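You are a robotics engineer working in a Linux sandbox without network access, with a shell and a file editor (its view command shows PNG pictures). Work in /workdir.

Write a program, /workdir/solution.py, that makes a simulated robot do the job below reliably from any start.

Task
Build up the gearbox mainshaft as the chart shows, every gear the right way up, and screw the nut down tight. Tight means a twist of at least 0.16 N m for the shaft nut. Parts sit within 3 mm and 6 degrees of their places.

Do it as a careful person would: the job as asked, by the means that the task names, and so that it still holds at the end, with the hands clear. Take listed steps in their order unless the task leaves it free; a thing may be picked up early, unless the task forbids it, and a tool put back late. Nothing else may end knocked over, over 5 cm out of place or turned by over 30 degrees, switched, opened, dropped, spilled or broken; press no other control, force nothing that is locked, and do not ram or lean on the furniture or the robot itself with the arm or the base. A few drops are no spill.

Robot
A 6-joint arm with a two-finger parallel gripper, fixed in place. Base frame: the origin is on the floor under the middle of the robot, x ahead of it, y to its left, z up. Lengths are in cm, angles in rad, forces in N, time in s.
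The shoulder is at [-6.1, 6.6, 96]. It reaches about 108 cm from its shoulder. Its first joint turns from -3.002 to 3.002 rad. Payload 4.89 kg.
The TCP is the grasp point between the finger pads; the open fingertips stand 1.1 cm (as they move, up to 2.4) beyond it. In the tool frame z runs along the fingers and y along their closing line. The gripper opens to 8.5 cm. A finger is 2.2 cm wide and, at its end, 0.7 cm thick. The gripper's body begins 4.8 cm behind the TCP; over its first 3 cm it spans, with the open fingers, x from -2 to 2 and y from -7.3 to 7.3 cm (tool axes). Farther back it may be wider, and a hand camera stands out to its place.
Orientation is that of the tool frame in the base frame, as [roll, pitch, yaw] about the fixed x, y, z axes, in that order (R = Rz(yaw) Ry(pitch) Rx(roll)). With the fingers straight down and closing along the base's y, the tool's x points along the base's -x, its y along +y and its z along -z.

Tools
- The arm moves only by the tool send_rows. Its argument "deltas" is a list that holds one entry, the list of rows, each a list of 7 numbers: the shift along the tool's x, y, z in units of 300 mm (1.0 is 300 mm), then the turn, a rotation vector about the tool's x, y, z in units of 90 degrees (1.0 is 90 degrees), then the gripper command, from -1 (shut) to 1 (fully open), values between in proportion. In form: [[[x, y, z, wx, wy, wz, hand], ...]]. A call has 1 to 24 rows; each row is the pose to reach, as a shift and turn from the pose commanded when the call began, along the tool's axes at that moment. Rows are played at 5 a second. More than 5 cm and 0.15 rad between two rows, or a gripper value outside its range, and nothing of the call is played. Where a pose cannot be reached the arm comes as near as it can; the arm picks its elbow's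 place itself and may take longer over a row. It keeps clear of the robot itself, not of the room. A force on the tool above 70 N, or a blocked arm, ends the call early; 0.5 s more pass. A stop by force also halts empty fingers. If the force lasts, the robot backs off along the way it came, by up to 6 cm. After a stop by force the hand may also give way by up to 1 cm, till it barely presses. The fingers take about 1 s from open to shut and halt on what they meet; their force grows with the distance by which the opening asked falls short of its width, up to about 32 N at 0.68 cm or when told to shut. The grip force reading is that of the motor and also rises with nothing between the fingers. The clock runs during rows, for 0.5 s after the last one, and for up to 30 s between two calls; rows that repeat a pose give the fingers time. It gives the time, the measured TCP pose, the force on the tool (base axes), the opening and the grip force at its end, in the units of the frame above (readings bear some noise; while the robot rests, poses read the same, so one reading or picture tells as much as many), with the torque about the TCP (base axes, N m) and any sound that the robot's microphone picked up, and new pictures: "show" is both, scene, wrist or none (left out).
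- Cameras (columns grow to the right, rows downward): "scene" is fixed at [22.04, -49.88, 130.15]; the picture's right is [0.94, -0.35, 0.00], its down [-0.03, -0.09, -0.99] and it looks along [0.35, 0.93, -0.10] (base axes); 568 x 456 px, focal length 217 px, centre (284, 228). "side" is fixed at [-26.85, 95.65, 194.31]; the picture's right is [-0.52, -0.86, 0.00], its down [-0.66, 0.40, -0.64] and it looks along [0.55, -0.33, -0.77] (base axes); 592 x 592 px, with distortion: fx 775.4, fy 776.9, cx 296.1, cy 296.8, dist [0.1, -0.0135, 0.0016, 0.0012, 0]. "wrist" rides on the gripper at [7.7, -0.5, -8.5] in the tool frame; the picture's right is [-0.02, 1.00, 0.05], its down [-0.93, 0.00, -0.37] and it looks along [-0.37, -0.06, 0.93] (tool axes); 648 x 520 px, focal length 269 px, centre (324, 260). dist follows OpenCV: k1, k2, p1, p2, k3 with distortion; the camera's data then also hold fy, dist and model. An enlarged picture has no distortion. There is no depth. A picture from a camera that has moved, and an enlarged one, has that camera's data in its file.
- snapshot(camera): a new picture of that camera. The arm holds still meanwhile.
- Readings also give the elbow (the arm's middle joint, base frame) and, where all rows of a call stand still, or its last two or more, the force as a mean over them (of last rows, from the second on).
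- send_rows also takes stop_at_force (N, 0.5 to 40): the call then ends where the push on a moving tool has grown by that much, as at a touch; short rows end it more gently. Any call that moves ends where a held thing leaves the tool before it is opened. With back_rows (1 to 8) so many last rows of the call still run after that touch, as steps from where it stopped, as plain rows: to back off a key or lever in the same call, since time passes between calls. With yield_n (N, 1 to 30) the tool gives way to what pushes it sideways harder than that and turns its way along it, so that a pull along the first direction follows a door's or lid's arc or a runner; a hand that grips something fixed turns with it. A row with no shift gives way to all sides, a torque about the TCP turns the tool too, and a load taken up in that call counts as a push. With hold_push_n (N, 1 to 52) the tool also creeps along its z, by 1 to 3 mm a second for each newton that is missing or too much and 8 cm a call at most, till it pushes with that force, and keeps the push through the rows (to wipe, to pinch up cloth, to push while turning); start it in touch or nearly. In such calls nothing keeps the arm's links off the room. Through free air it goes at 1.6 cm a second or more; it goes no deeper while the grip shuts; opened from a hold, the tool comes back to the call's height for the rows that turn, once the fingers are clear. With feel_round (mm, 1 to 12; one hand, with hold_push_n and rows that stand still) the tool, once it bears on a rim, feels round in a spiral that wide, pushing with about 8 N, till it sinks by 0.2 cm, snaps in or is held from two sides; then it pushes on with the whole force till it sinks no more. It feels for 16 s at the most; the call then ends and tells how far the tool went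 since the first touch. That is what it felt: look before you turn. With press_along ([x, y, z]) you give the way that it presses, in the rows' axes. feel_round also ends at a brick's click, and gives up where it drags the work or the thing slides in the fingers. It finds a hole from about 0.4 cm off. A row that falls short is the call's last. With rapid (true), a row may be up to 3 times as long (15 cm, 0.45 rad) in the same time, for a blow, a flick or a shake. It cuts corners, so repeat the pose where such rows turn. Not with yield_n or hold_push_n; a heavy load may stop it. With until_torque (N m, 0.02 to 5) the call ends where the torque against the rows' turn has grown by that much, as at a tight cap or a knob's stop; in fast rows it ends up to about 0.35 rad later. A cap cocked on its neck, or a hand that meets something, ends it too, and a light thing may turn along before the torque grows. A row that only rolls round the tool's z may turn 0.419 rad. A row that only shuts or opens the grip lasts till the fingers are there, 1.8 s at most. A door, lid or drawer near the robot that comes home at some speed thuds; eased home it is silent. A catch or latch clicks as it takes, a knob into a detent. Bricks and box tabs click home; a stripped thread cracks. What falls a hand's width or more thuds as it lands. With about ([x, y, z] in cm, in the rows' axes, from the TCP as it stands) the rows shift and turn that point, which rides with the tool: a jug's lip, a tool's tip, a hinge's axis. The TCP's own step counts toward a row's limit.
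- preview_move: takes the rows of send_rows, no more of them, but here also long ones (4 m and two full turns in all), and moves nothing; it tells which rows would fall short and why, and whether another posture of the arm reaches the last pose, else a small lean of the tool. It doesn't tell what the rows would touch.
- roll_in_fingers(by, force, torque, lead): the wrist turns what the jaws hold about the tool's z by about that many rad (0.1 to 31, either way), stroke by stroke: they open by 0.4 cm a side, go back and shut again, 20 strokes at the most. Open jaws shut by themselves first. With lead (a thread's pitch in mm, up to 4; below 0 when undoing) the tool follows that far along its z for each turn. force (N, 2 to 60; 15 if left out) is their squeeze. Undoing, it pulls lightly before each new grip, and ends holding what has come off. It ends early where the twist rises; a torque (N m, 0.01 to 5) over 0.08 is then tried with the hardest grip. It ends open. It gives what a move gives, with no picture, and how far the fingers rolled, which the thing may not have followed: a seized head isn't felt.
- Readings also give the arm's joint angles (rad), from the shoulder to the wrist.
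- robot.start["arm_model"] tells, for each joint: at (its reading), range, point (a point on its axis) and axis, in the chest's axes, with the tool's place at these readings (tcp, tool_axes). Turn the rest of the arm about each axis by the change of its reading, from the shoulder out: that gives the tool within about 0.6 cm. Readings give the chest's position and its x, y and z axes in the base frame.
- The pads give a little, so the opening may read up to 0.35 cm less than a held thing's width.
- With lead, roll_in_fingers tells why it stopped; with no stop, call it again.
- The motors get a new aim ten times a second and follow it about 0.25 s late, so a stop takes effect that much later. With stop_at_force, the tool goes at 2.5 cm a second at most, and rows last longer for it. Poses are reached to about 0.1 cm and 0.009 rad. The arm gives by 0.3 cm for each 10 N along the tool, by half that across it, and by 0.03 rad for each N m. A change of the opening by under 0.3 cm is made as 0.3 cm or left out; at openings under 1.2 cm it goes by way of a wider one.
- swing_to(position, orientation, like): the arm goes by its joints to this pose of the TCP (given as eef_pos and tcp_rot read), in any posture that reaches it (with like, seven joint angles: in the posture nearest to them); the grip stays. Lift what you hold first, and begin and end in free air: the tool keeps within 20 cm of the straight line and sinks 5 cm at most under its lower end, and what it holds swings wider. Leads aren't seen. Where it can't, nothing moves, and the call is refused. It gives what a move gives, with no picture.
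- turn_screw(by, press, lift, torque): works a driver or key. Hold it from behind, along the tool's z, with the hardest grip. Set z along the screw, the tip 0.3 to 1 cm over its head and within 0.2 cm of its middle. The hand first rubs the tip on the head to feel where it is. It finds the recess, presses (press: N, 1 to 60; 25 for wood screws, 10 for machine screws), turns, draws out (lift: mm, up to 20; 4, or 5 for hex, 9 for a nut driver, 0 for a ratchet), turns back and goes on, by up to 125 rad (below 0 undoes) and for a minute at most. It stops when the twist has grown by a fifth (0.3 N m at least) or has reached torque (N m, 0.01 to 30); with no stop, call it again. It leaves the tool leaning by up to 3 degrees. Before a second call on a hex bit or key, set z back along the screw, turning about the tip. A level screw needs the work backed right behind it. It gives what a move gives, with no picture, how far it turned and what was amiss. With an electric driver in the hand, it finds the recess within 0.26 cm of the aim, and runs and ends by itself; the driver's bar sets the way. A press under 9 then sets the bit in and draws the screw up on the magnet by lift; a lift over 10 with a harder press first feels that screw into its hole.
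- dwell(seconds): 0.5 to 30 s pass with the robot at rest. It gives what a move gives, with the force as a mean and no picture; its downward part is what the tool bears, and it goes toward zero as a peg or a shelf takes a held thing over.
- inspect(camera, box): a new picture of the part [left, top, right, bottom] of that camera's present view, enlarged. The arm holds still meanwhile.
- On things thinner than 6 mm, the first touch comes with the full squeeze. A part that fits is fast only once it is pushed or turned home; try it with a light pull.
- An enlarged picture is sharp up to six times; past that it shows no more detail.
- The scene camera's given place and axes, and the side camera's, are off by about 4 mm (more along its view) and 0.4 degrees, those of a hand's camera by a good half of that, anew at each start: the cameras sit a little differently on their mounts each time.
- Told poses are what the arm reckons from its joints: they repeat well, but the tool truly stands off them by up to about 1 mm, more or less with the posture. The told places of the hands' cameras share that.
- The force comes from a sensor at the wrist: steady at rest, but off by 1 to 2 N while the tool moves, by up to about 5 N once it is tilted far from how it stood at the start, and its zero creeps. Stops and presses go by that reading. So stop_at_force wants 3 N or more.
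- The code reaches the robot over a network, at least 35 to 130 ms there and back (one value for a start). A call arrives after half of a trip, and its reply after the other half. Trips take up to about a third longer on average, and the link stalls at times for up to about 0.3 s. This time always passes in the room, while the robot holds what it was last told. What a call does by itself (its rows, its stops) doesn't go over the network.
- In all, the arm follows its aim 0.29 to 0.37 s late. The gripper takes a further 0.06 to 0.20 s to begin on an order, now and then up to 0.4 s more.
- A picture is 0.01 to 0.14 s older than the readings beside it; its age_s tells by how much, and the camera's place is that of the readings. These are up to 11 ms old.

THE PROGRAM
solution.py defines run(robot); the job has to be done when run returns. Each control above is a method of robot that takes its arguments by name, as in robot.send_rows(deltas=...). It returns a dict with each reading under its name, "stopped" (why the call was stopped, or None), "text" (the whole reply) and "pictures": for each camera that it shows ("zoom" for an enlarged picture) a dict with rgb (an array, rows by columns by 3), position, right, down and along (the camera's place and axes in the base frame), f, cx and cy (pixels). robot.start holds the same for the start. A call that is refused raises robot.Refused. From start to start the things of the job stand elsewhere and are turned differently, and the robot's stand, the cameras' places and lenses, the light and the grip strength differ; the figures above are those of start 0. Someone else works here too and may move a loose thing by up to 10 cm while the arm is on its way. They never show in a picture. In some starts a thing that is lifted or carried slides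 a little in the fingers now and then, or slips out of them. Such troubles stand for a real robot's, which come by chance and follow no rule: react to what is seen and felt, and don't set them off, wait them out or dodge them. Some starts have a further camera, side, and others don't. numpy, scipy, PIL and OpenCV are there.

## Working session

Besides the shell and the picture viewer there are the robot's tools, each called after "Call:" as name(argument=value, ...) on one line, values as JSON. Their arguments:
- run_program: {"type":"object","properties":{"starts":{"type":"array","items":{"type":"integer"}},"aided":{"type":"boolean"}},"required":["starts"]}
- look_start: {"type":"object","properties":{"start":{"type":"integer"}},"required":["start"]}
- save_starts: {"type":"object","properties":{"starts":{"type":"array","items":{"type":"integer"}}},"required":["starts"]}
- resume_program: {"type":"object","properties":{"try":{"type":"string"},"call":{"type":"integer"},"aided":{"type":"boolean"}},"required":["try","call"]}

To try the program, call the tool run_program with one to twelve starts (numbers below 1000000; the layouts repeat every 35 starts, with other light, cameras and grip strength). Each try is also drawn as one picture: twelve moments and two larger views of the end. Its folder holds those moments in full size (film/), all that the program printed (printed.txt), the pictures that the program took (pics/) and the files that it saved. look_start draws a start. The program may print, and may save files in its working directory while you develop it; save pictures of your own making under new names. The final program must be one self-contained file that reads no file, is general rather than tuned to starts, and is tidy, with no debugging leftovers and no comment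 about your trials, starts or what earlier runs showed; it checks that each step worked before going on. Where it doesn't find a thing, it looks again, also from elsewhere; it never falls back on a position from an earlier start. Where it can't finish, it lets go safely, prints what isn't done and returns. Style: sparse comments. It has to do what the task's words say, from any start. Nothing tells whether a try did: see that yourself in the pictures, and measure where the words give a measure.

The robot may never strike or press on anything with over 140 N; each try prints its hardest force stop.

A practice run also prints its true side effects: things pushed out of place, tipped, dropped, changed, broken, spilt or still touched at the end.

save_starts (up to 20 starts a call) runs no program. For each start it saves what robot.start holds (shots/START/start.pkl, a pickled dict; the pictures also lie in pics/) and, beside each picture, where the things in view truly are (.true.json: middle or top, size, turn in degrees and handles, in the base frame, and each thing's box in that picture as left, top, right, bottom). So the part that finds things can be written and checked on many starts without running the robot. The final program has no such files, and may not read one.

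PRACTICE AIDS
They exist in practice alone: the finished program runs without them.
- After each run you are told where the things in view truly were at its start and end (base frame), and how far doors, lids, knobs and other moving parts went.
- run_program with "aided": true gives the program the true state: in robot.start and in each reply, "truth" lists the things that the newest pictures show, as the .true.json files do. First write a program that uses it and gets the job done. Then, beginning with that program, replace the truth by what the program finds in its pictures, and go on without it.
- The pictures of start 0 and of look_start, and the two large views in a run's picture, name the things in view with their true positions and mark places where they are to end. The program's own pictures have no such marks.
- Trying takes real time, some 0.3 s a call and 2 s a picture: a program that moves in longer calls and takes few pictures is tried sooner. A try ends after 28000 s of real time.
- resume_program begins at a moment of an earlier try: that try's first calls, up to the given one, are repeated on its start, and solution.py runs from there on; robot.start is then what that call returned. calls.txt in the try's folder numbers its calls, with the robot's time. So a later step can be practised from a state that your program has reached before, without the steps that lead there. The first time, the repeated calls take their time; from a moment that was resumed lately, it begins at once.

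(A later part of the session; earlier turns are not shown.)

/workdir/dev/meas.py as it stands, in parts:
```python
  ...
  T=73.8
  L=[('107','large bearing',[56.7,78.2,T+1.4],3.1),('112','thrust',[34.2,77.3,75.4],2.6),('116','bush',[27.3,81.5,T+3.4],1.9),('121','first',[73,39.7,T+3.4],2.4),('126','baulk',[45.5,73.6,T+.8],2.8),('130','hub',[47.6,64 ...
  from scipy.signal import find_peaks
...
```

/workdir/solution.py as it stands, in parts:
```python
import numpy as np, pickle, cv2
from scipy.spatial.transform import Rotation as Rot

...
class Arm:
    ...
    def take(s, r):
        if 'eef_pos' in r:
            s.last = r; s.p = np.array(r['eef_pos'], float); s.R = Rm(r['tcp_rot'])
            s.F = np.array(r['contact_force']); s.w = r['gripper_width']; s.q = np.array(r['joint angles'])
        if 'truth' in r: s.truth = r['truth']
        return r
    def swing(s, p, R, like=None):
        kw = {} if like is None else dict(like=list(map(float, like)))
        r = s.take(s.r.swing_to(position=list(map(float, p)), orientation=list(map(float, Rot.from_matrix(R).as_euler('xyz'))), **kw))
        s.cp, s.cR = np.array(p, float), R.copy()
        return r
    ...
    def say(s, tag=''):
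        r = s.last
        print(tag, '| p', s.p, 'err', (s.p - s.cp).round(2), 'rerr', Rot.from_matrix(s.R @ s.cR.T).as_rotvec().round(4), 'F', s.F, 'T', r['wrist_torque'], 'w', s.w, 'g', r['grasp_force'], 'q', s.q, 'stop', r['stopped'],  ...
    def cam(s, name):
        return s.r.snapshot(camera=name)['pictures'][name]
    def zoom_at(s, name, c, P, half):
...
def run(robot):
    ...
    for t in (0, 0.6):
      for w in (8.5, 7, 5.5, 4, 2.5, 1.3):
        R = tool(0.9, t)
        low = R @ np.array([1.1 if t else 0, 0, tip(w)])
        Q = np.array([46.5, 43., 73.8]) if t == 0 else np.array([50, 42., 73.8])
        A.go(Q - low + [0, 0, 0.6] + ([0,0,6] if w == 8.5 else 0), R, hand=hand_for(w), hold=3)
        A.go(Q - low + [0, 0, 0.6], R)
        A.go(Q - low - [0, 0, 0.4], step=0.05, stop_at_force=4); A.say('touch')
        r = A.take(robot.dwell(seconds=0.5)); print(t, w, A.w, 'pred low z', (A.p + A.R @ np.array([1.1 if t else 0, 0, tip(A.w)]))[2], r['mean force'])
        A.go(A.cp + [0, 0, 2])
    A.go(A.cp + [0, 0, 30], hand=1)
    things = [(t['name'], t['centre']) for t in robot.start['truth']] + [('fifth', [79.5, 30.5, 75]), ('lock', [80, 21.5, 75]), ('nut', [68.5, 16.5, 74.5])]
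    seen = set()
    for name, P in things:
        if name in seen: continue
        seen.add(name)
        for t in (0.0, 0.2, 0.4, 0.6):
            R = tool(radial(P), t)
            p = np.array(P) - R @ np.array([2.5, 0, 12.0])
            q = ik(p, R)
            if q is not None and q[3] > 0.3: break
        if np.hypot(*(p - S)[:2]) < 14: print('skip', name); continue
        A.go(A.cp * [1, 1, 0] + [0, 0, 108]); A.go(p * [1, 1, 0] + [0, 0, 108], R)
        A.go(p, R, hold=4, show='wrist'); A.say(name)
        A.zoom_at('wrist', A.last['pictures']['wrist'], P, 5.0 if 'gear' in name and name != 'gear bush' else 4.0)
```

View /workdir/pics/m.png

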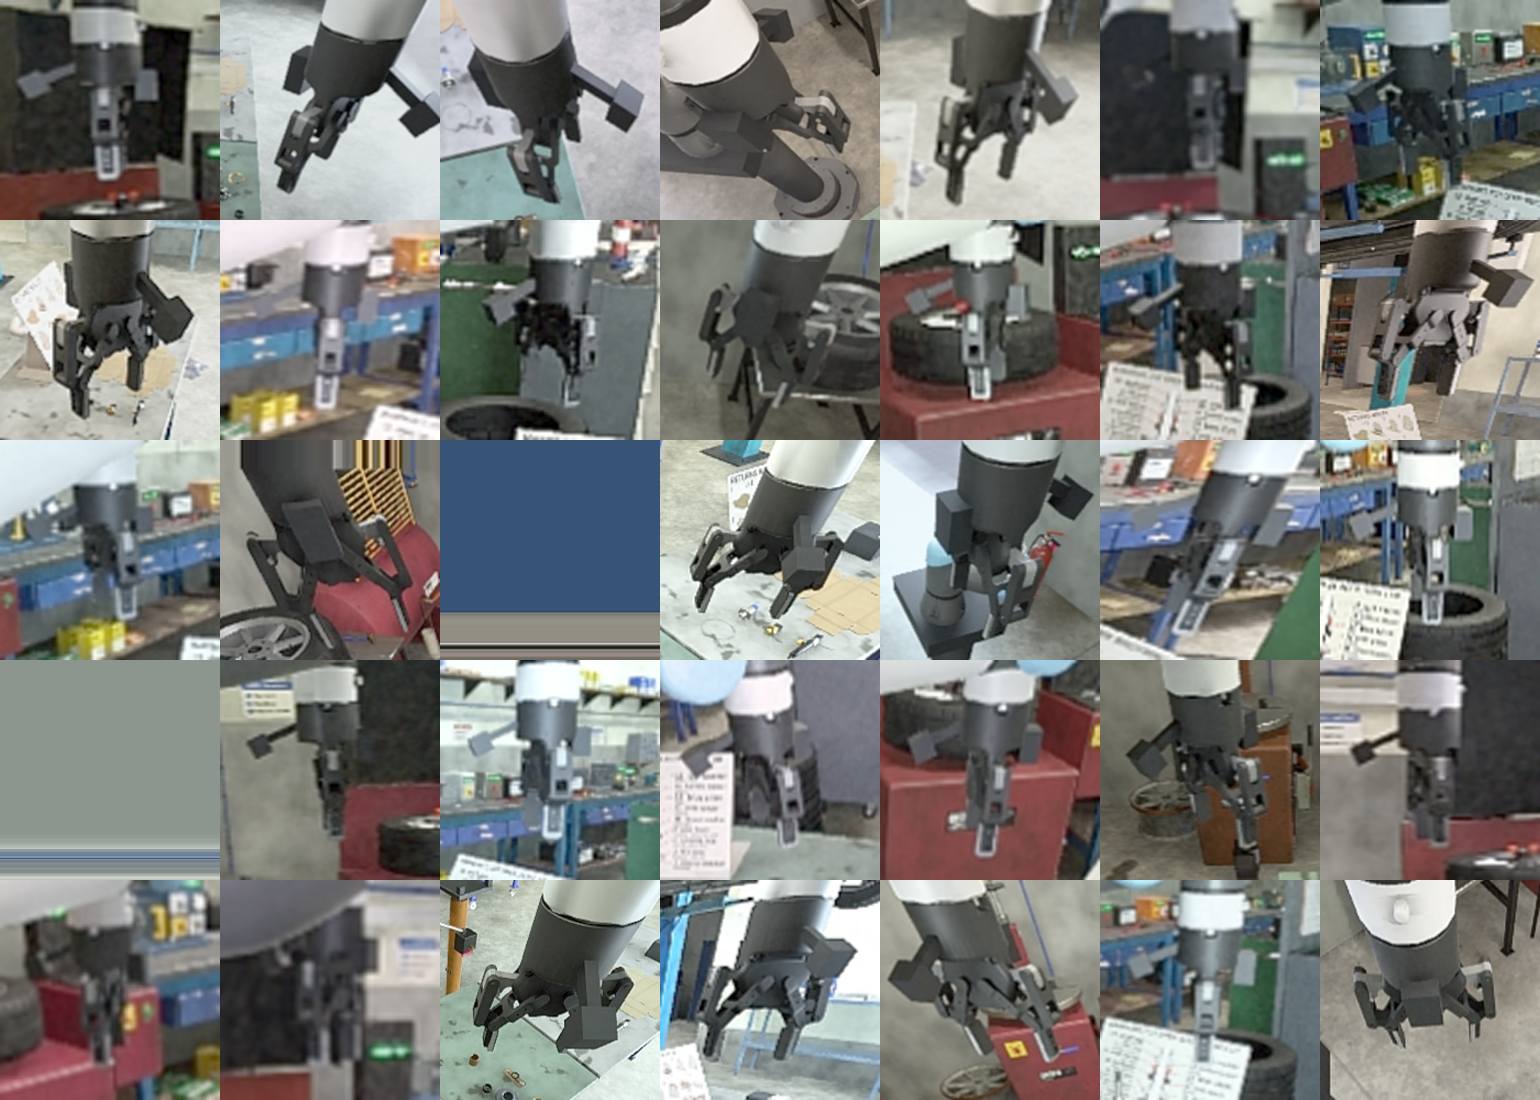

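```bash
cd /workdir; cat > dev/motion.py <<'EOF'
import itertools
import numpy as np
import cv2
from scipy.spatial.transform import Rotation as Rot

UP = np.array([0., 0., 1.])
SHOULDER = np.array([6., 0., 96.])
Q_LOW = np.array([-2.9, -1.6, 0.12, -1.1, 0.3, -2.9])
Q_HIGH = np.array([2.9, 1.9, 2.7, 4.7, 2.84, 2.9])


def heading(a):
    return np.array([np.cos(a), np.sin(a), 0.])


def wrap(a):
    return (a + np.pi) % (2 * np.pi) - np.pi


def tool(azimuth, lean=0.):
    """Tool axes with level jaws, the fingers leaning toward the azimuth and the camera behind them."""
    z = np.sin(lean) * heading(azimuth) - np.cos(lean) * UP
    y = heading(azimuth + np.pi / 2)
    return np.column_stack([np.cross(y, z), y, z])


def tip(width):
    """How far the fingertips stand beyond the TCP."""
    return np.sqrt(5.715 ** 2 - (width / 2 - 0.53) ** 2) - 3.27


def radial(p):
    """Azimuth of the arm's plane when its wrist is over p."""
    d = np.asarray(p)[:2] - SHOULDER[:2]
    return np.arctan2(d[1], d[0]) - np.arcsin(min(1., 13.4 / np.hypot(*d)))


def inverse(p, R):
    """Elbow-up joint angles for a tool pose, or None."""
    z = R[:, 2]
    wrist = p - 24.2 * z
    q1 = radial(wrist)
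    u, v = heading(q1), heading(q1 + np.pi / 2)
    n = np.cross(z, v)
    n /= np.linalg.norm(n) + 1e-9
    k = wrist - 10 * n - SHOULDER
    a, b = k @ u, k[2]
    c = (a * a + b * b - 42.5 ** 2 - 39.2 ** 2) / (2 * 42.5 * 39.2)
    if abs(c) > 1:
        return None
    q3 = np.arccos(c)
    q2 = np.arctan2(a, b) - np.arctan2(39.2 * np.sin(q3), 42.5 + 39.2 * c)
    q4 = wrap(q2 + q3 + np.pi / 2 - np.arctan2(n @ u, n[2]) - 1.8) + 1.8
    q6 = np.arctan2(np.cross(R[:, 0], n) @ z, -n @ R[:, 0])
    q = np.array([q1, q2, q3, q4, np.arccos(np.clip(z @ v, -1, 1)), q6])
    return q if np.all((q > Q_LOW) & (q < Q_HIGH)) else None


def forward(q):
    """TCP, tool axes and the links as capsules (end, end, radius)."""
    u, v = heading(q[0]), heading(q[0] + np.pi / 2)
    elbow = SHOULDER + 42.5 * (np.sin(q[1]) * u + np.cos(q[1]) * UP)
    k = elbow + 39.2 * (np.sin(q[1] + q[2]) * u + np.cos(q[1] + q[2]) * UP)
    a = q[1] + q[2] - q[3]
    n = np.cos(a) * u - np.sin(a) * UP
    knee = k + 13.4 * v
    wrist = knee + 10 * n
    z = np.cos(q[4]) * v + np.sin(q[4]) * np.cross(v, n)
    x = -np.cos(q[5]) * n - np.sin(q[5]) * np.cross(z, n)
    links = [(SHOULDER + 13.8 * v, elbow + 13.8 * v, 6.5), (elbow - 2 * v, elbow + 16 * v, 6.5),
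             (elbow + 0.7 * v, k + 0.7 * v, 4.5), (k - 2.5 * v, knee, 4.6),
             (knee - 3 * n, wrist, 4.6), (wrist - 3 * z, wrist + 11 * z, 4.3)]
    return wrist + 24.2 * z, np.column_stack([x, np.cross(z, x), z]), links


def grid(*spans, pitch=0.9):
    axes = [np.linspace(a, b, int(np.ceil(abs(b - a) / pitch)) + 1) for a, b in spans]
    return np.array(list(itertools.product(*axes)))


def hand_points(width, eye, eye_axes):
    """Points on the gripper and its camera, in the tool frame."""
    h, t = width / 2, tip(width)
    back = [(h + 0.75, t, 1.1), (h + 1.3, t - 1.2, 0.7), (h + 1.4, t - 3.5, 1.1), (h + 3.05, t - 4.3, 1.4),
            (h + 3.1, t - 5.4, 1.4), (6.5 + 0.2 * h, -8., 1.4), (4., -9.5, 1.4)]
    knuckle = [(h + 1.4, t - 4.2, 1.95), (1.5, -7., 1.95)]
    finger = [grid((-1.1, 1.1), (h, h + 0.7), (t - 3.75, t), pitch=0.75)]
    for line in (back, knuckle):
        for a, b in zip(line, line[1:]):
            finger += [[(s * x, y, z) for y, z, x in np.linspace(a, b, 4)] for s in (-1, 1)]
    finger = np.vstack(finger)
    ring = np.arange(16) * np.pi / 8
    body = [np.c_[3.8 * np.cos(ring), 3.8 * np.sin(ring), np.full(16, z)] for z in (-9.6, -11.5, -13.5)]
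    cube = eye + grid((-1.3, 1.3), (-1.3, 1.3), (-2.6, 0.), pitch=1.3) @ eye_axes.T
    return np.vstack([finger, finger * [1, -1, 1], *body, cube, np.linspace(eye - [0, 0, 0.8], [3.8, 0, -11.], 5),
                      grid((-1.4, 1.4), (-2., 2.), (-4.8, -4.8)), grid((-5.4, -5.4), (-1.8, 1.8), (-11.7, -7.9))])


class Room:
    """The bench top, upright blocks with round ends standing on it, and the chart."""

    def __init__(self, top):
        self.top = top
        self.blocks = {}
        self.chart = None

    def put(self, key, a, b, radius, top):
        self.blocks[key] = np.r_[a[:2], b[:2], radius, top]

    def distance(self, points, skip=()):
        d = np.full(len(points), 99.) if 'bench' in skip else points[:, 2] - self.top
        rows = [b for key, b in self.blocks.items() if key not in skip and b[5] > points[:, 2].min() - 8]
        if rows:
            B = np.array(rows)
            span = B[:, 2:4] - B[:, :2]
            rel = points[:, None, :2] - B[:, :2]
            along = np.clip((rel * span).sum(-1) / ((span ** 2).sum(-1) + 1e-9), 0, 1)
            side = np.linalg.norm(rel - along[..., None] * span, axis=-1) - B[:, 4]
            above = points[:, 2:] - B[:, 5]
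            gap = np.hypot(np.maximum(side, 0), np.maximum(above, 0)) + np.minimum(np.maximum(side, above), 0)
            d = np.minimum(d, gap.min(1))
        if self.chart is not None:
            d = np.minimum(d, (points @ self.chart[:, :3].T - self.chart[:, 3]).max(1))
        return d

    def put_chart(self, foot, away, half_width):
        across = np.cross(UP, away)
        front = 0.49 * UP - 0.87 * away
        self.chart = np.array([np.r_[n, n @ foot + reach] for n, reach in
                               ((front, 0), (across, half_width), (-across, half_width), (UP, 27.5), (away, 25))])


class Blocked(Exception):
    pass


class Arm:
    def __init__(self, robot):
        self.robot = robot
        self.read(robot.start)
        self.aim = self.p, self.R
        self.opening = min(self.width, 8.5)
        self.load = np.zeros((0, 3))
        camera = robot.start['pictures']['wrist']
        self.eye = self.R.T @ (camera['position'] - self.p)
        self.eye_axes = self.R.T @ np.column_stack([camera['right'], camera['down'], camera['along']])
        self.shapes = {}
        self.room = None

    def read(self, reply):
        self.reply = reply
        self.p = np.array(reply['eef_pos'], float)
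        self.R = Rot.from_euler('xyz', reply['tcp_rot']).as_matrix()
        self.q = np.delete(reply['joint angles'], 2)
        self.force = np.array(reply.get('mean force', reply['contact_force']), float)
        self.width = reply['gripper_width']
        return reply

    def shape(self, width):
        key = round(float(width), 1)
        if key not in self.shapes:
            self.shapes[key] = hand_points(key, self.eye, self.eye_axes)
        return self.shapes[key]

    def clearance(self, q, width, skip=(), load=None):
        """Least distance from the room: of the hand and its load, and of the links less a margin."""
        p, R, links = forward(q)
        points = self.shape(width) if load is None else np.vstack([self.shape(width), load])
        spots = np.vstack([np.linspace(a, b, 12) for a, b, _ in links])
        radii = np.repeat([r for _, _, r in links], 12) + 1.
        return min(self.room.distance(p + points @ R.T, skip).min(), (self.room.distance(spots) - radii).min())

    def send(self, poses, **options):
        """Plays tool poses; returns False if the call was stopped or fell short."""
        for k in range(0, len(poses), 24):
            p0, R0 = self.aim
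            rows = [[*(R0.T @ (p - p0) / 30), *(Rot.from_matrix(R0.T @ R).as_rotvec() / (np.pi / 2)),
                     float(np.clip(self.opening / 4.25 - 1, -1, 1))] for p, R in poses[k:k + 24]]
            reply = self.read(self.robot.send_rows(deltas=[np.array(rows).tolist()], **options))
            self.aim = poses[k:k + 24][-1]
            if reply['stopped'] or 'out of reach' in reply['text']:
                self.aim = self.p, self.R
                return False
        return True

    def line(self, p=None, R=None, step=4., rest=0, **options):
        p0, R0 = self.aim
        p, R = p0 if p is None else np.asarray(p, float), R0 if R is None else R
        turn = Rot.from_matrix(R0.T @ R).as_rotvec()
        n = int(max(np.linalg.norm(p - p0) / step, np.linalg.norm(turn) / 0.13)) + 1
        poses = [(p0 + (p - p0) * s, R0 @ Rot.from_rotvec(turn * s).as_matrix()) for s in np.arange(1, n + 1) / n]
        return self.send(poses + poses[-1:] * rest, **options)

    def jaws(self, width, rest=2):
        self.opening = width
        return self.line(rest=rest)

    def way_is_free(self, a, b, margin):
        n = int(np.abs((b - a) * [90, 80, 55, 35, 30, 10]).sum() / 2.) + 1
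        steps = sorted(range(1, n + 1), key=lambda k: -(k & -k))
        return all(self.clearance(a + (b - a) * k / n, self.width, load=self.load) > margin for k in steps)

    def plan(self, goal):
        """Joint waypoints to the goal: straight if that is free, else by raised and drawn-in poses."""
        start = self.q
        margin = min(2., *(self.clearance(q, self.width, load=self.load) - 0.3 for q in (start, goal)))
        nodes = [start, goal]
        for q in (start, goal, (start + goal) / 2):
            p, R, _ = forward(q)
            for rise, back in itertools.product((0, 6, 14, 24, 34), (0, 10, 22, 36)):
                via = inverse(p + rise * UP - back * heading(q[0]), R)
                if (rise or back) and via is not None and self.clearance(via, self.width, load=self.load) > margin + 0.3:
                    nodes.append(via)
        N = np.array(nodes)
        cost = np.linalg.norm((N[:, None] - N) * [90, 80, 55, 35, 30, 10], axis=-1) + 6
        np.fill_diagonal(cost, 0)
        free = set()
        while True:
            length, before = dijkstra(cost, indices=0, return_predecessors=True)
            if not np.isfinite(length[1]):
                raise Blocked('no free way for the arm')
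            route = [1]
            while route[0]:
                route.insert(0, before[route[0]])
            for i, j in zip(route, route[1:]):
                if (i, j) not in free and not self.way_is_free(N[i], N[j], margin):
                    cost[i, j] = cost[j, i] = np.inf
                    break
                free.add((i, j))
            else:
                return N[route]

    def travel(self, p, R, rest=1, **options):
        goal = inverse(p, R)
        if goal is None:
            raise Blocked('pose out of reach')
        if np.linalg.norm(self.p - self.aim[0]) > 0.15:
            self.aim = self.p, self.R
        route, poses = self.plan(goal), []
        for a, b in zip(route, route[1:]):
            fine = [forward(a + (b - a) * s)[:2] for s in np.linspace(0, 1, 9)]
            n = int(8 * max(max(np.linalg.norm(f[0] - g[0]) / 4.3, Rot.from_matrix(f[1].T @ g[1]).magnitude() / 0.13)
                            for f, g in zip(fine, fine[1:]))) + 1
            poses += [forward(a + (b - a) * min(k, n) / n)[:2] for k in range(1, n + 2)]
        return self.send(poses[:-1] + [(p, R)] * rest, **options)
EOF
sed -i 's/^from scipy.spatial.transform import Rotation as Rot/from scipy.sparse.csgraph import dijkstra\nfrom scipy.spatial.transform import Rotation as Rot/' dev/motion.py
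cat > dev/exp1.py <<'EOF'

def say(A, tag=''):
    r = A.reply
    skip = ('clock','eef_pos','tcp_rot','contact_force','wrist_torque','gripper_width','grasp_force','joint angles','elbow','chest position','chest axes','mean force',"joints allow a turn about the tool's z of")
    print('%6.1f' % r['clock'], tag, '| p', A.p, 'err', (A.p - A.aim[0]).round(2), 'rerr', Rot.from_matrix(A.R @ A.aim[1].T).as_rotvec().round(3), 'F', A.force.round(1), 'T', r['wrist_torque'], 'w', A.width, 'g', r['grasp_force'], (r['stopped'] or '')[:90], [l for l in r['text'].split('\n') if l.split(':')[0] not in skip])

def proj(c, P):
    d = np.asarray(P, float) - c['position']
    z = d @ c['along']
    return c['cx'] + c['f'] * (d @ c['right']) / z, c['cy'] + c['f'] * (d @ c['down']) / z
def zoom_at(robot, name, c, P, half):
    u, v = proj(c, P)
    H, W = c['rgb'].shape[:2]
    d = (np.array(P) - c['position']) @ c['along']
    h = min(half / d * c['f'], H / 2 - 1); w = h * W / H
    u = np.clip(u, w, W - w); v = np.clip(v, h, H - h)
    return robot.inspect(camera=name, box=[int(u - w), int(v - h), int(u + w), int(v + h)])

# name, grip width, pad corner above the part's foot, height, radius
ORDER = [('large bearing', 5.8, .2, 1.4, 2.9), ('thrust washer', 4.8, -.3, .4, 2.4), ('gear bush', 3.4, 1.2, 3.4, 1.7), ('first gear', 4.5, 2.45, 3.4, 4.55), ('baulk ring', 5.3, .12, .8, 2.65),
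  ('synchro hub', 6.4, .2, 1.8, 3.2), ('baulk ring', 5.3, .12, .8, 2.65), ('gear bush', 3.4, 1.2, 3.4, 1.7), ('second gear', 4.6, 2.75, 3.4, 3.95), ('thrust washer', 4.8, -.3, .4, 2.4),
  ('third gear', 3.9, 1.35, 2.2, 3.55), ('wide spacer', 3.2, .2, 1.6, 1.6), ('fourth gear', 3.9, 1.35, 2.2, 3.05), ('blue shim', 3.8, -.3, .4, 1.9), ('small bearing', 4.7, .2, 1.2, 2.35), ('narrow spacer', 2.8, .15, 1.0, 1.4),
  ('fifth gear', 3.2, 1.35, 2.2, 2.55), ('lock washer', 3.0, -.3, .4, 1.5), ('nut', 2.6, .2, 1.2, 1.4)]

def run(robot):
    A = Arm(robot); T = 73.7
    side = robot.start['pictures']['side']
    room = A.room = Room(T)
    S = np.array([62.22, 51.53, T]); TOP = 101.4
    room.put('shaft', S, S, 1.35, TOP - 13); room.put('shaft2', S, S, 1.15, TOP - 4.5); room.put('shaft3', S, S, .8, TOP); room.put('plate', S, S, 8, T + 1.5); room.put('collar', S, S, 3.5, T + 3.3)
    room.put_chart(np.array([75.1, 70, T]), np.array([.772, .635, 0]), 21.5)
    room.put('rail', [30.5, 75], [49, 86], 1.5, T + 1.2); room.put('rail2', [75.5, 18.5], [81, 23], 1.5, T + 1.2)
    things = [dict(name=t['name'], P=np.r_[t['centre'][:2], t['foot_top_z'][0] - .1], r=t['size'][0] / 2, h=t['size'][2]) for t in robot.start['truth']]
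    things += [dict(name='fifth gear', P=np.array([78.6, 30.45, T]), r=2.55, h=2.2), dict(name='lock washer', P=np.array([78.6, 21.05, T + 1.2]), r=1.5, h=.4), dict(name='nut', P=np.array([67.85, 15.0, T]), r=1.4, h=1.2)]
    for k, t in enumerate(things): room.put(k, t['P'], t['P'], t['r'], t['P'][2] + t['h'])
    for n, (name, gw, low, h, rad) in enumerate(ORDER[:NPARTS]):
        k = [k for k, t in enumerate(things) if t['name'] == name and k in room.blocks][0]
        P = things[k]['P']; w_open = min(gw + 1.4, 8.5); best = None
        for lean in LEANS(n):
            for da in np.radians(np.arange(-120, 121, 10)):
                az = radial(P) + da; R = tool(az, lean)
                hh = min(h - max(low, 0), 1.5) * 0.7 + max(-low, 0)
                ahead = (min(hh / max(np.tan(lean), 1e-3), 2.2 * np.cos(lean)) - hh * np.tan(lean)) / 2
                p = P + low * UP - ahead * heading(az) - R @ [1.1, 0, tip(gw)]
                qs = [inverse(p + d * UP, R) for d in (0, 3, 6)]
                if any(q is None for q in qs): continue
                c = min(A.clearance(q, w_open, skip=(k, 'bench')) for q in qs)
                sc = min(c, 1.5) - 0.2 * abs(da) - lean * 1.0
                if best is None or sc > best[0]: best = (sc, c, p, R, lean, da)
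        _, c, p, R, lean, da = best
        print('=====', n + 1, name, 'clear %.2f lean %.0f da %.0f' % (c, np.degrees(lean), np.degrees(da)))
        A.opening = w_open; A.load = np.zeros((0, 3))
        A.travel(p + 6 * UP, R); 
        A.line(p + 1 * UP, step=2.5, rest=1)
        A.line(p, step=.4, rest=1, stop_at_force=8); say(A, 'down')
        A.jaws(0, rest=5); say(A, 'shut')
        del room.blocks[k]
        held = A.R.T @ (P - A.p)
        ring = np.array([heading(a) * rad for a in np.arange(12) * np.pi / 6]); A.load = (P + ring - A.p) @ A.R
        A.line(p + 6 * UP, step=2, rest=2); say(A, 'lifted')
        R = tool(radial(S), lean)
        A.travel(S * [1, 1, 0] + (TOP + 3) * UP - R @ held, R, rest=3, show='wrist'); say(A, 'over')
        err = A.p + A.R @ held - (S * [1, 1, 0] + (TOP + 3) * UP)
        A.line(A.aim[0] - err - 2.5 * UP, rest=2); say(A, 'above'); f0 = A.force
        DESCEND(A, n, S, TOP, held, h)
        A.jaws(w_open, rest=4); say(A, 'open')
        r = zoom_at(robot, 'side', side, S + 15 * UP, 13)
        print([(t['name'], (np.array(t['centre'][:2]) - S[:2]).round(1).tolist(), t['foot_top_z'], t['tilt']) for t in r['truth'] if np.hypot(*(t['centre'][:2] - S[:2])) < 3 and t['name'] == name])
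        LEAVE(A, TOP); say(A, 'left')
        room.put('stack', S, S, 4.6, T + 10)
EOF
cat dev/motion.py dev/exp1.py > solution.py; cat >> solution.py <<'EOF'
NPARTS = 18
def LEANS(n): return np.radians([0, 10, 20, 30])
def DESCEND(A, n, S, TOP, held, h):
    A.line(A.aim[0] - 4.0 * UP, step=.4, rest=2, stop_at_force=10); say(A, 'threaded')
def LEAVE(A, TOP): A.line(A.aim[0] + 8 * UP)
EOF
```

```text
(no output)
```

Call:
run_program(starts=[0], aided=true)

```text
start 0: the program ran to its end; ended at 410 s after 198 calls; force stops 0; side effects: ms first was dropped, not set down; ms bearing big was dropped, not set down; ms synchro was dropped, not set down; ms bush1 was dropped, not set down; ms bush0 was dropped, not set down; picture: runs/006_start0/film.png
truly, at the start (base frame, cm): large bearing middle [56.7, 78.2, 74.5], turned 152.0 degrees; thrust washer middle [34.2, 77.3, 75.2], turned -57.0 degrees; gear bush middle [27.3, 81.5, 75.5], turned 81.0 degrees; first gear middle [73.0, 39.7, 75.5], turned 160.0 degrees; baulk ring middle [45.5, 73.6, 74.2], turned 172.0 degrees; synchro hub middle [47.6, 64.7, 74.7], turned 61.0 degrees; baulk ring middle [82.9, 14.7, 74.2], turned -127.0 degrees; gear bush middle [41.1, 53.7, 75.5], turned 118.0 degrees; second gear middle [61.9, 32.8, 75.5], turned -18.0 degrees; thrust washer middle [40.2, 80.7, 75.2], turned -58.0 degrees; third gear middle [89.0, 44.0, 74.9], turned -29.0 degrees; wide spacer middle [54.9, 48.6, 74.6], turned -105.0 degrees; fourth gear middle [61.0, 65.2, 74.9], turned 138.0 degrees; blue shim middle [46.6, 84.7, 75.2], turned -58.0 degrees; small bearing middle [71.3, 54.9, 74.4], turned 164.0 degrees; narrow spacer middle [37.9, 70.9, 74.3], turned -58.0 degrees
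truly, at the end (base frame, cm): 
w 3.15 g 31.9  []
 376.8 lifted | p [78.52 30.37 83.41] err [-0.08 -0.08  0.02] rerr [ 0.001  0.005 -0.002] F [-0.1 -0.  -1.2] T [0.04, 0.01, -0.01] w 3.15 g 31.9  []
 380.8 over | p [ 62.14  51.37 108.17] err [ 0.02 -0.03  0.06] rerr [ 0.002  0.004 -0.003] F [-0.2 -0.  -1.2] T [0.07, 0.04, 0.01] w 3.15 g 31.7  []
 382.1 above | p [ 62.08  51.42 105.59] err [-0.03 -0.01  0.04] rerr [ 0.002  0.004 -0.003] F [ 0.2  0.3 -1.3] T [-0.02, -0.01, 0.02] w 3.15 g 31.6  []
 384.0 threaded | p [ 62.08  51.41 104.02] err [0. 0. 0.] rerr [0. 0. 0.] F [ 0.6 -0.5  2.4] T [-0.02, 0.02, 0.01] w 0.0 g 25.4 stopped in row 7: the held thing left the tool; the commanded pose is now the measured one ['stopped in row 7: the held thing left the tool; the commanded pose is now the measured one']
 386.5 open | p [ 62.06  51.42 104.02] err [-0.02  0.01  0.  ] rerr [ 0.001 -0.002  0.002] F [ 0.3 -0.1  1. ] T [0.02, 0.02, 0.01] w 4.64 g 0.0  []
[]
 387.9 left | p [ 62.07  51.47 112.03] err [-0.01  0.06  0.01] rerr [ 0.001 -0.002  0.002] F [-0.1  0.1  0.7] T [-0.01, -0.01, -0.01] w 4.64 g 0.0  []
===== 18 lock washer clear 0.62 lean 0 da 30
 394.4 down | p [78.67 21.14 76.88] err [ 0.07  0.09 -0.08] rerr [0. 0. 0.] F [-0.1 -0.4  1.1] T [0.08, -0.01, 0.04] w 4.33 g 0.0  []
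 396.7 shut | p [78.67 21.13 76.88] err [ 0.07  0.08 -0.08] rerr [0. 0. 0.] F [ 0.  -0.3  1.1] T [0.05, 0.01, 0.04] w 2.96 g 31.8  []
 398.6 lifted | p [78.67 21.11 82.85] err [ 0.07  0.06 -0.11] rerr [0. 0. 0.] F [-0.2  0.   0.6] T [0.02, 0.02, -0.01] w 2.96 g 31.7  []
 402.8 over | p [ 62.29  51.64 106.36] err [-0.    0.03 -0.02] rerr [ 0.007 -0.001  0.002] F [-0.3  0.2  0.9] T [0.04, -0.01, 0.0] w 2.96 g 31.6  []
 404.1 above | p [ 62.27  51.51 103.88] err [-0.03 -0.05 -0.02] rerr [ 0.007 -0.001  0.002] F [0.2 0.1 0.8] T [-0.01, 0.01, 0.02] w 2.96 g 31.7  []
 406.2 threaded | p [ 62.29  51.59 102.45] err [0. 0. 0.] rerr [0. 0. 0.] F [0.  0.2 2.1] T [-0.02, -0.08, 0.02] w 2.96 g 32.6 stopped in row 7: the force on the tool changed by as much as was asked; the commanded pos ["stopped in row 7: the force on the tool changed by as much as was asked; the commanded pose now lies on the row's line, as far along as the tool got"]
 408.3 open | p [ 62.3   51.6  102.45] err [0.01 0.01 0.  ] rerr [-0.007  0.004 -0.001] F [-0.2  0.1  1.2] T [-0.03, -0.03, 0.01] w 4.37 g 0.1  []
[]
 409.6 left | p [ 62.31  51.61 110.41] err [ 0.02  0.02 -0.04] rerr [-0.007  0.001 -0.001] F [-0.3 -0.3  0.4] T [0.04, -0.04, 0.0] w 4.37 g 0.1  []
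```

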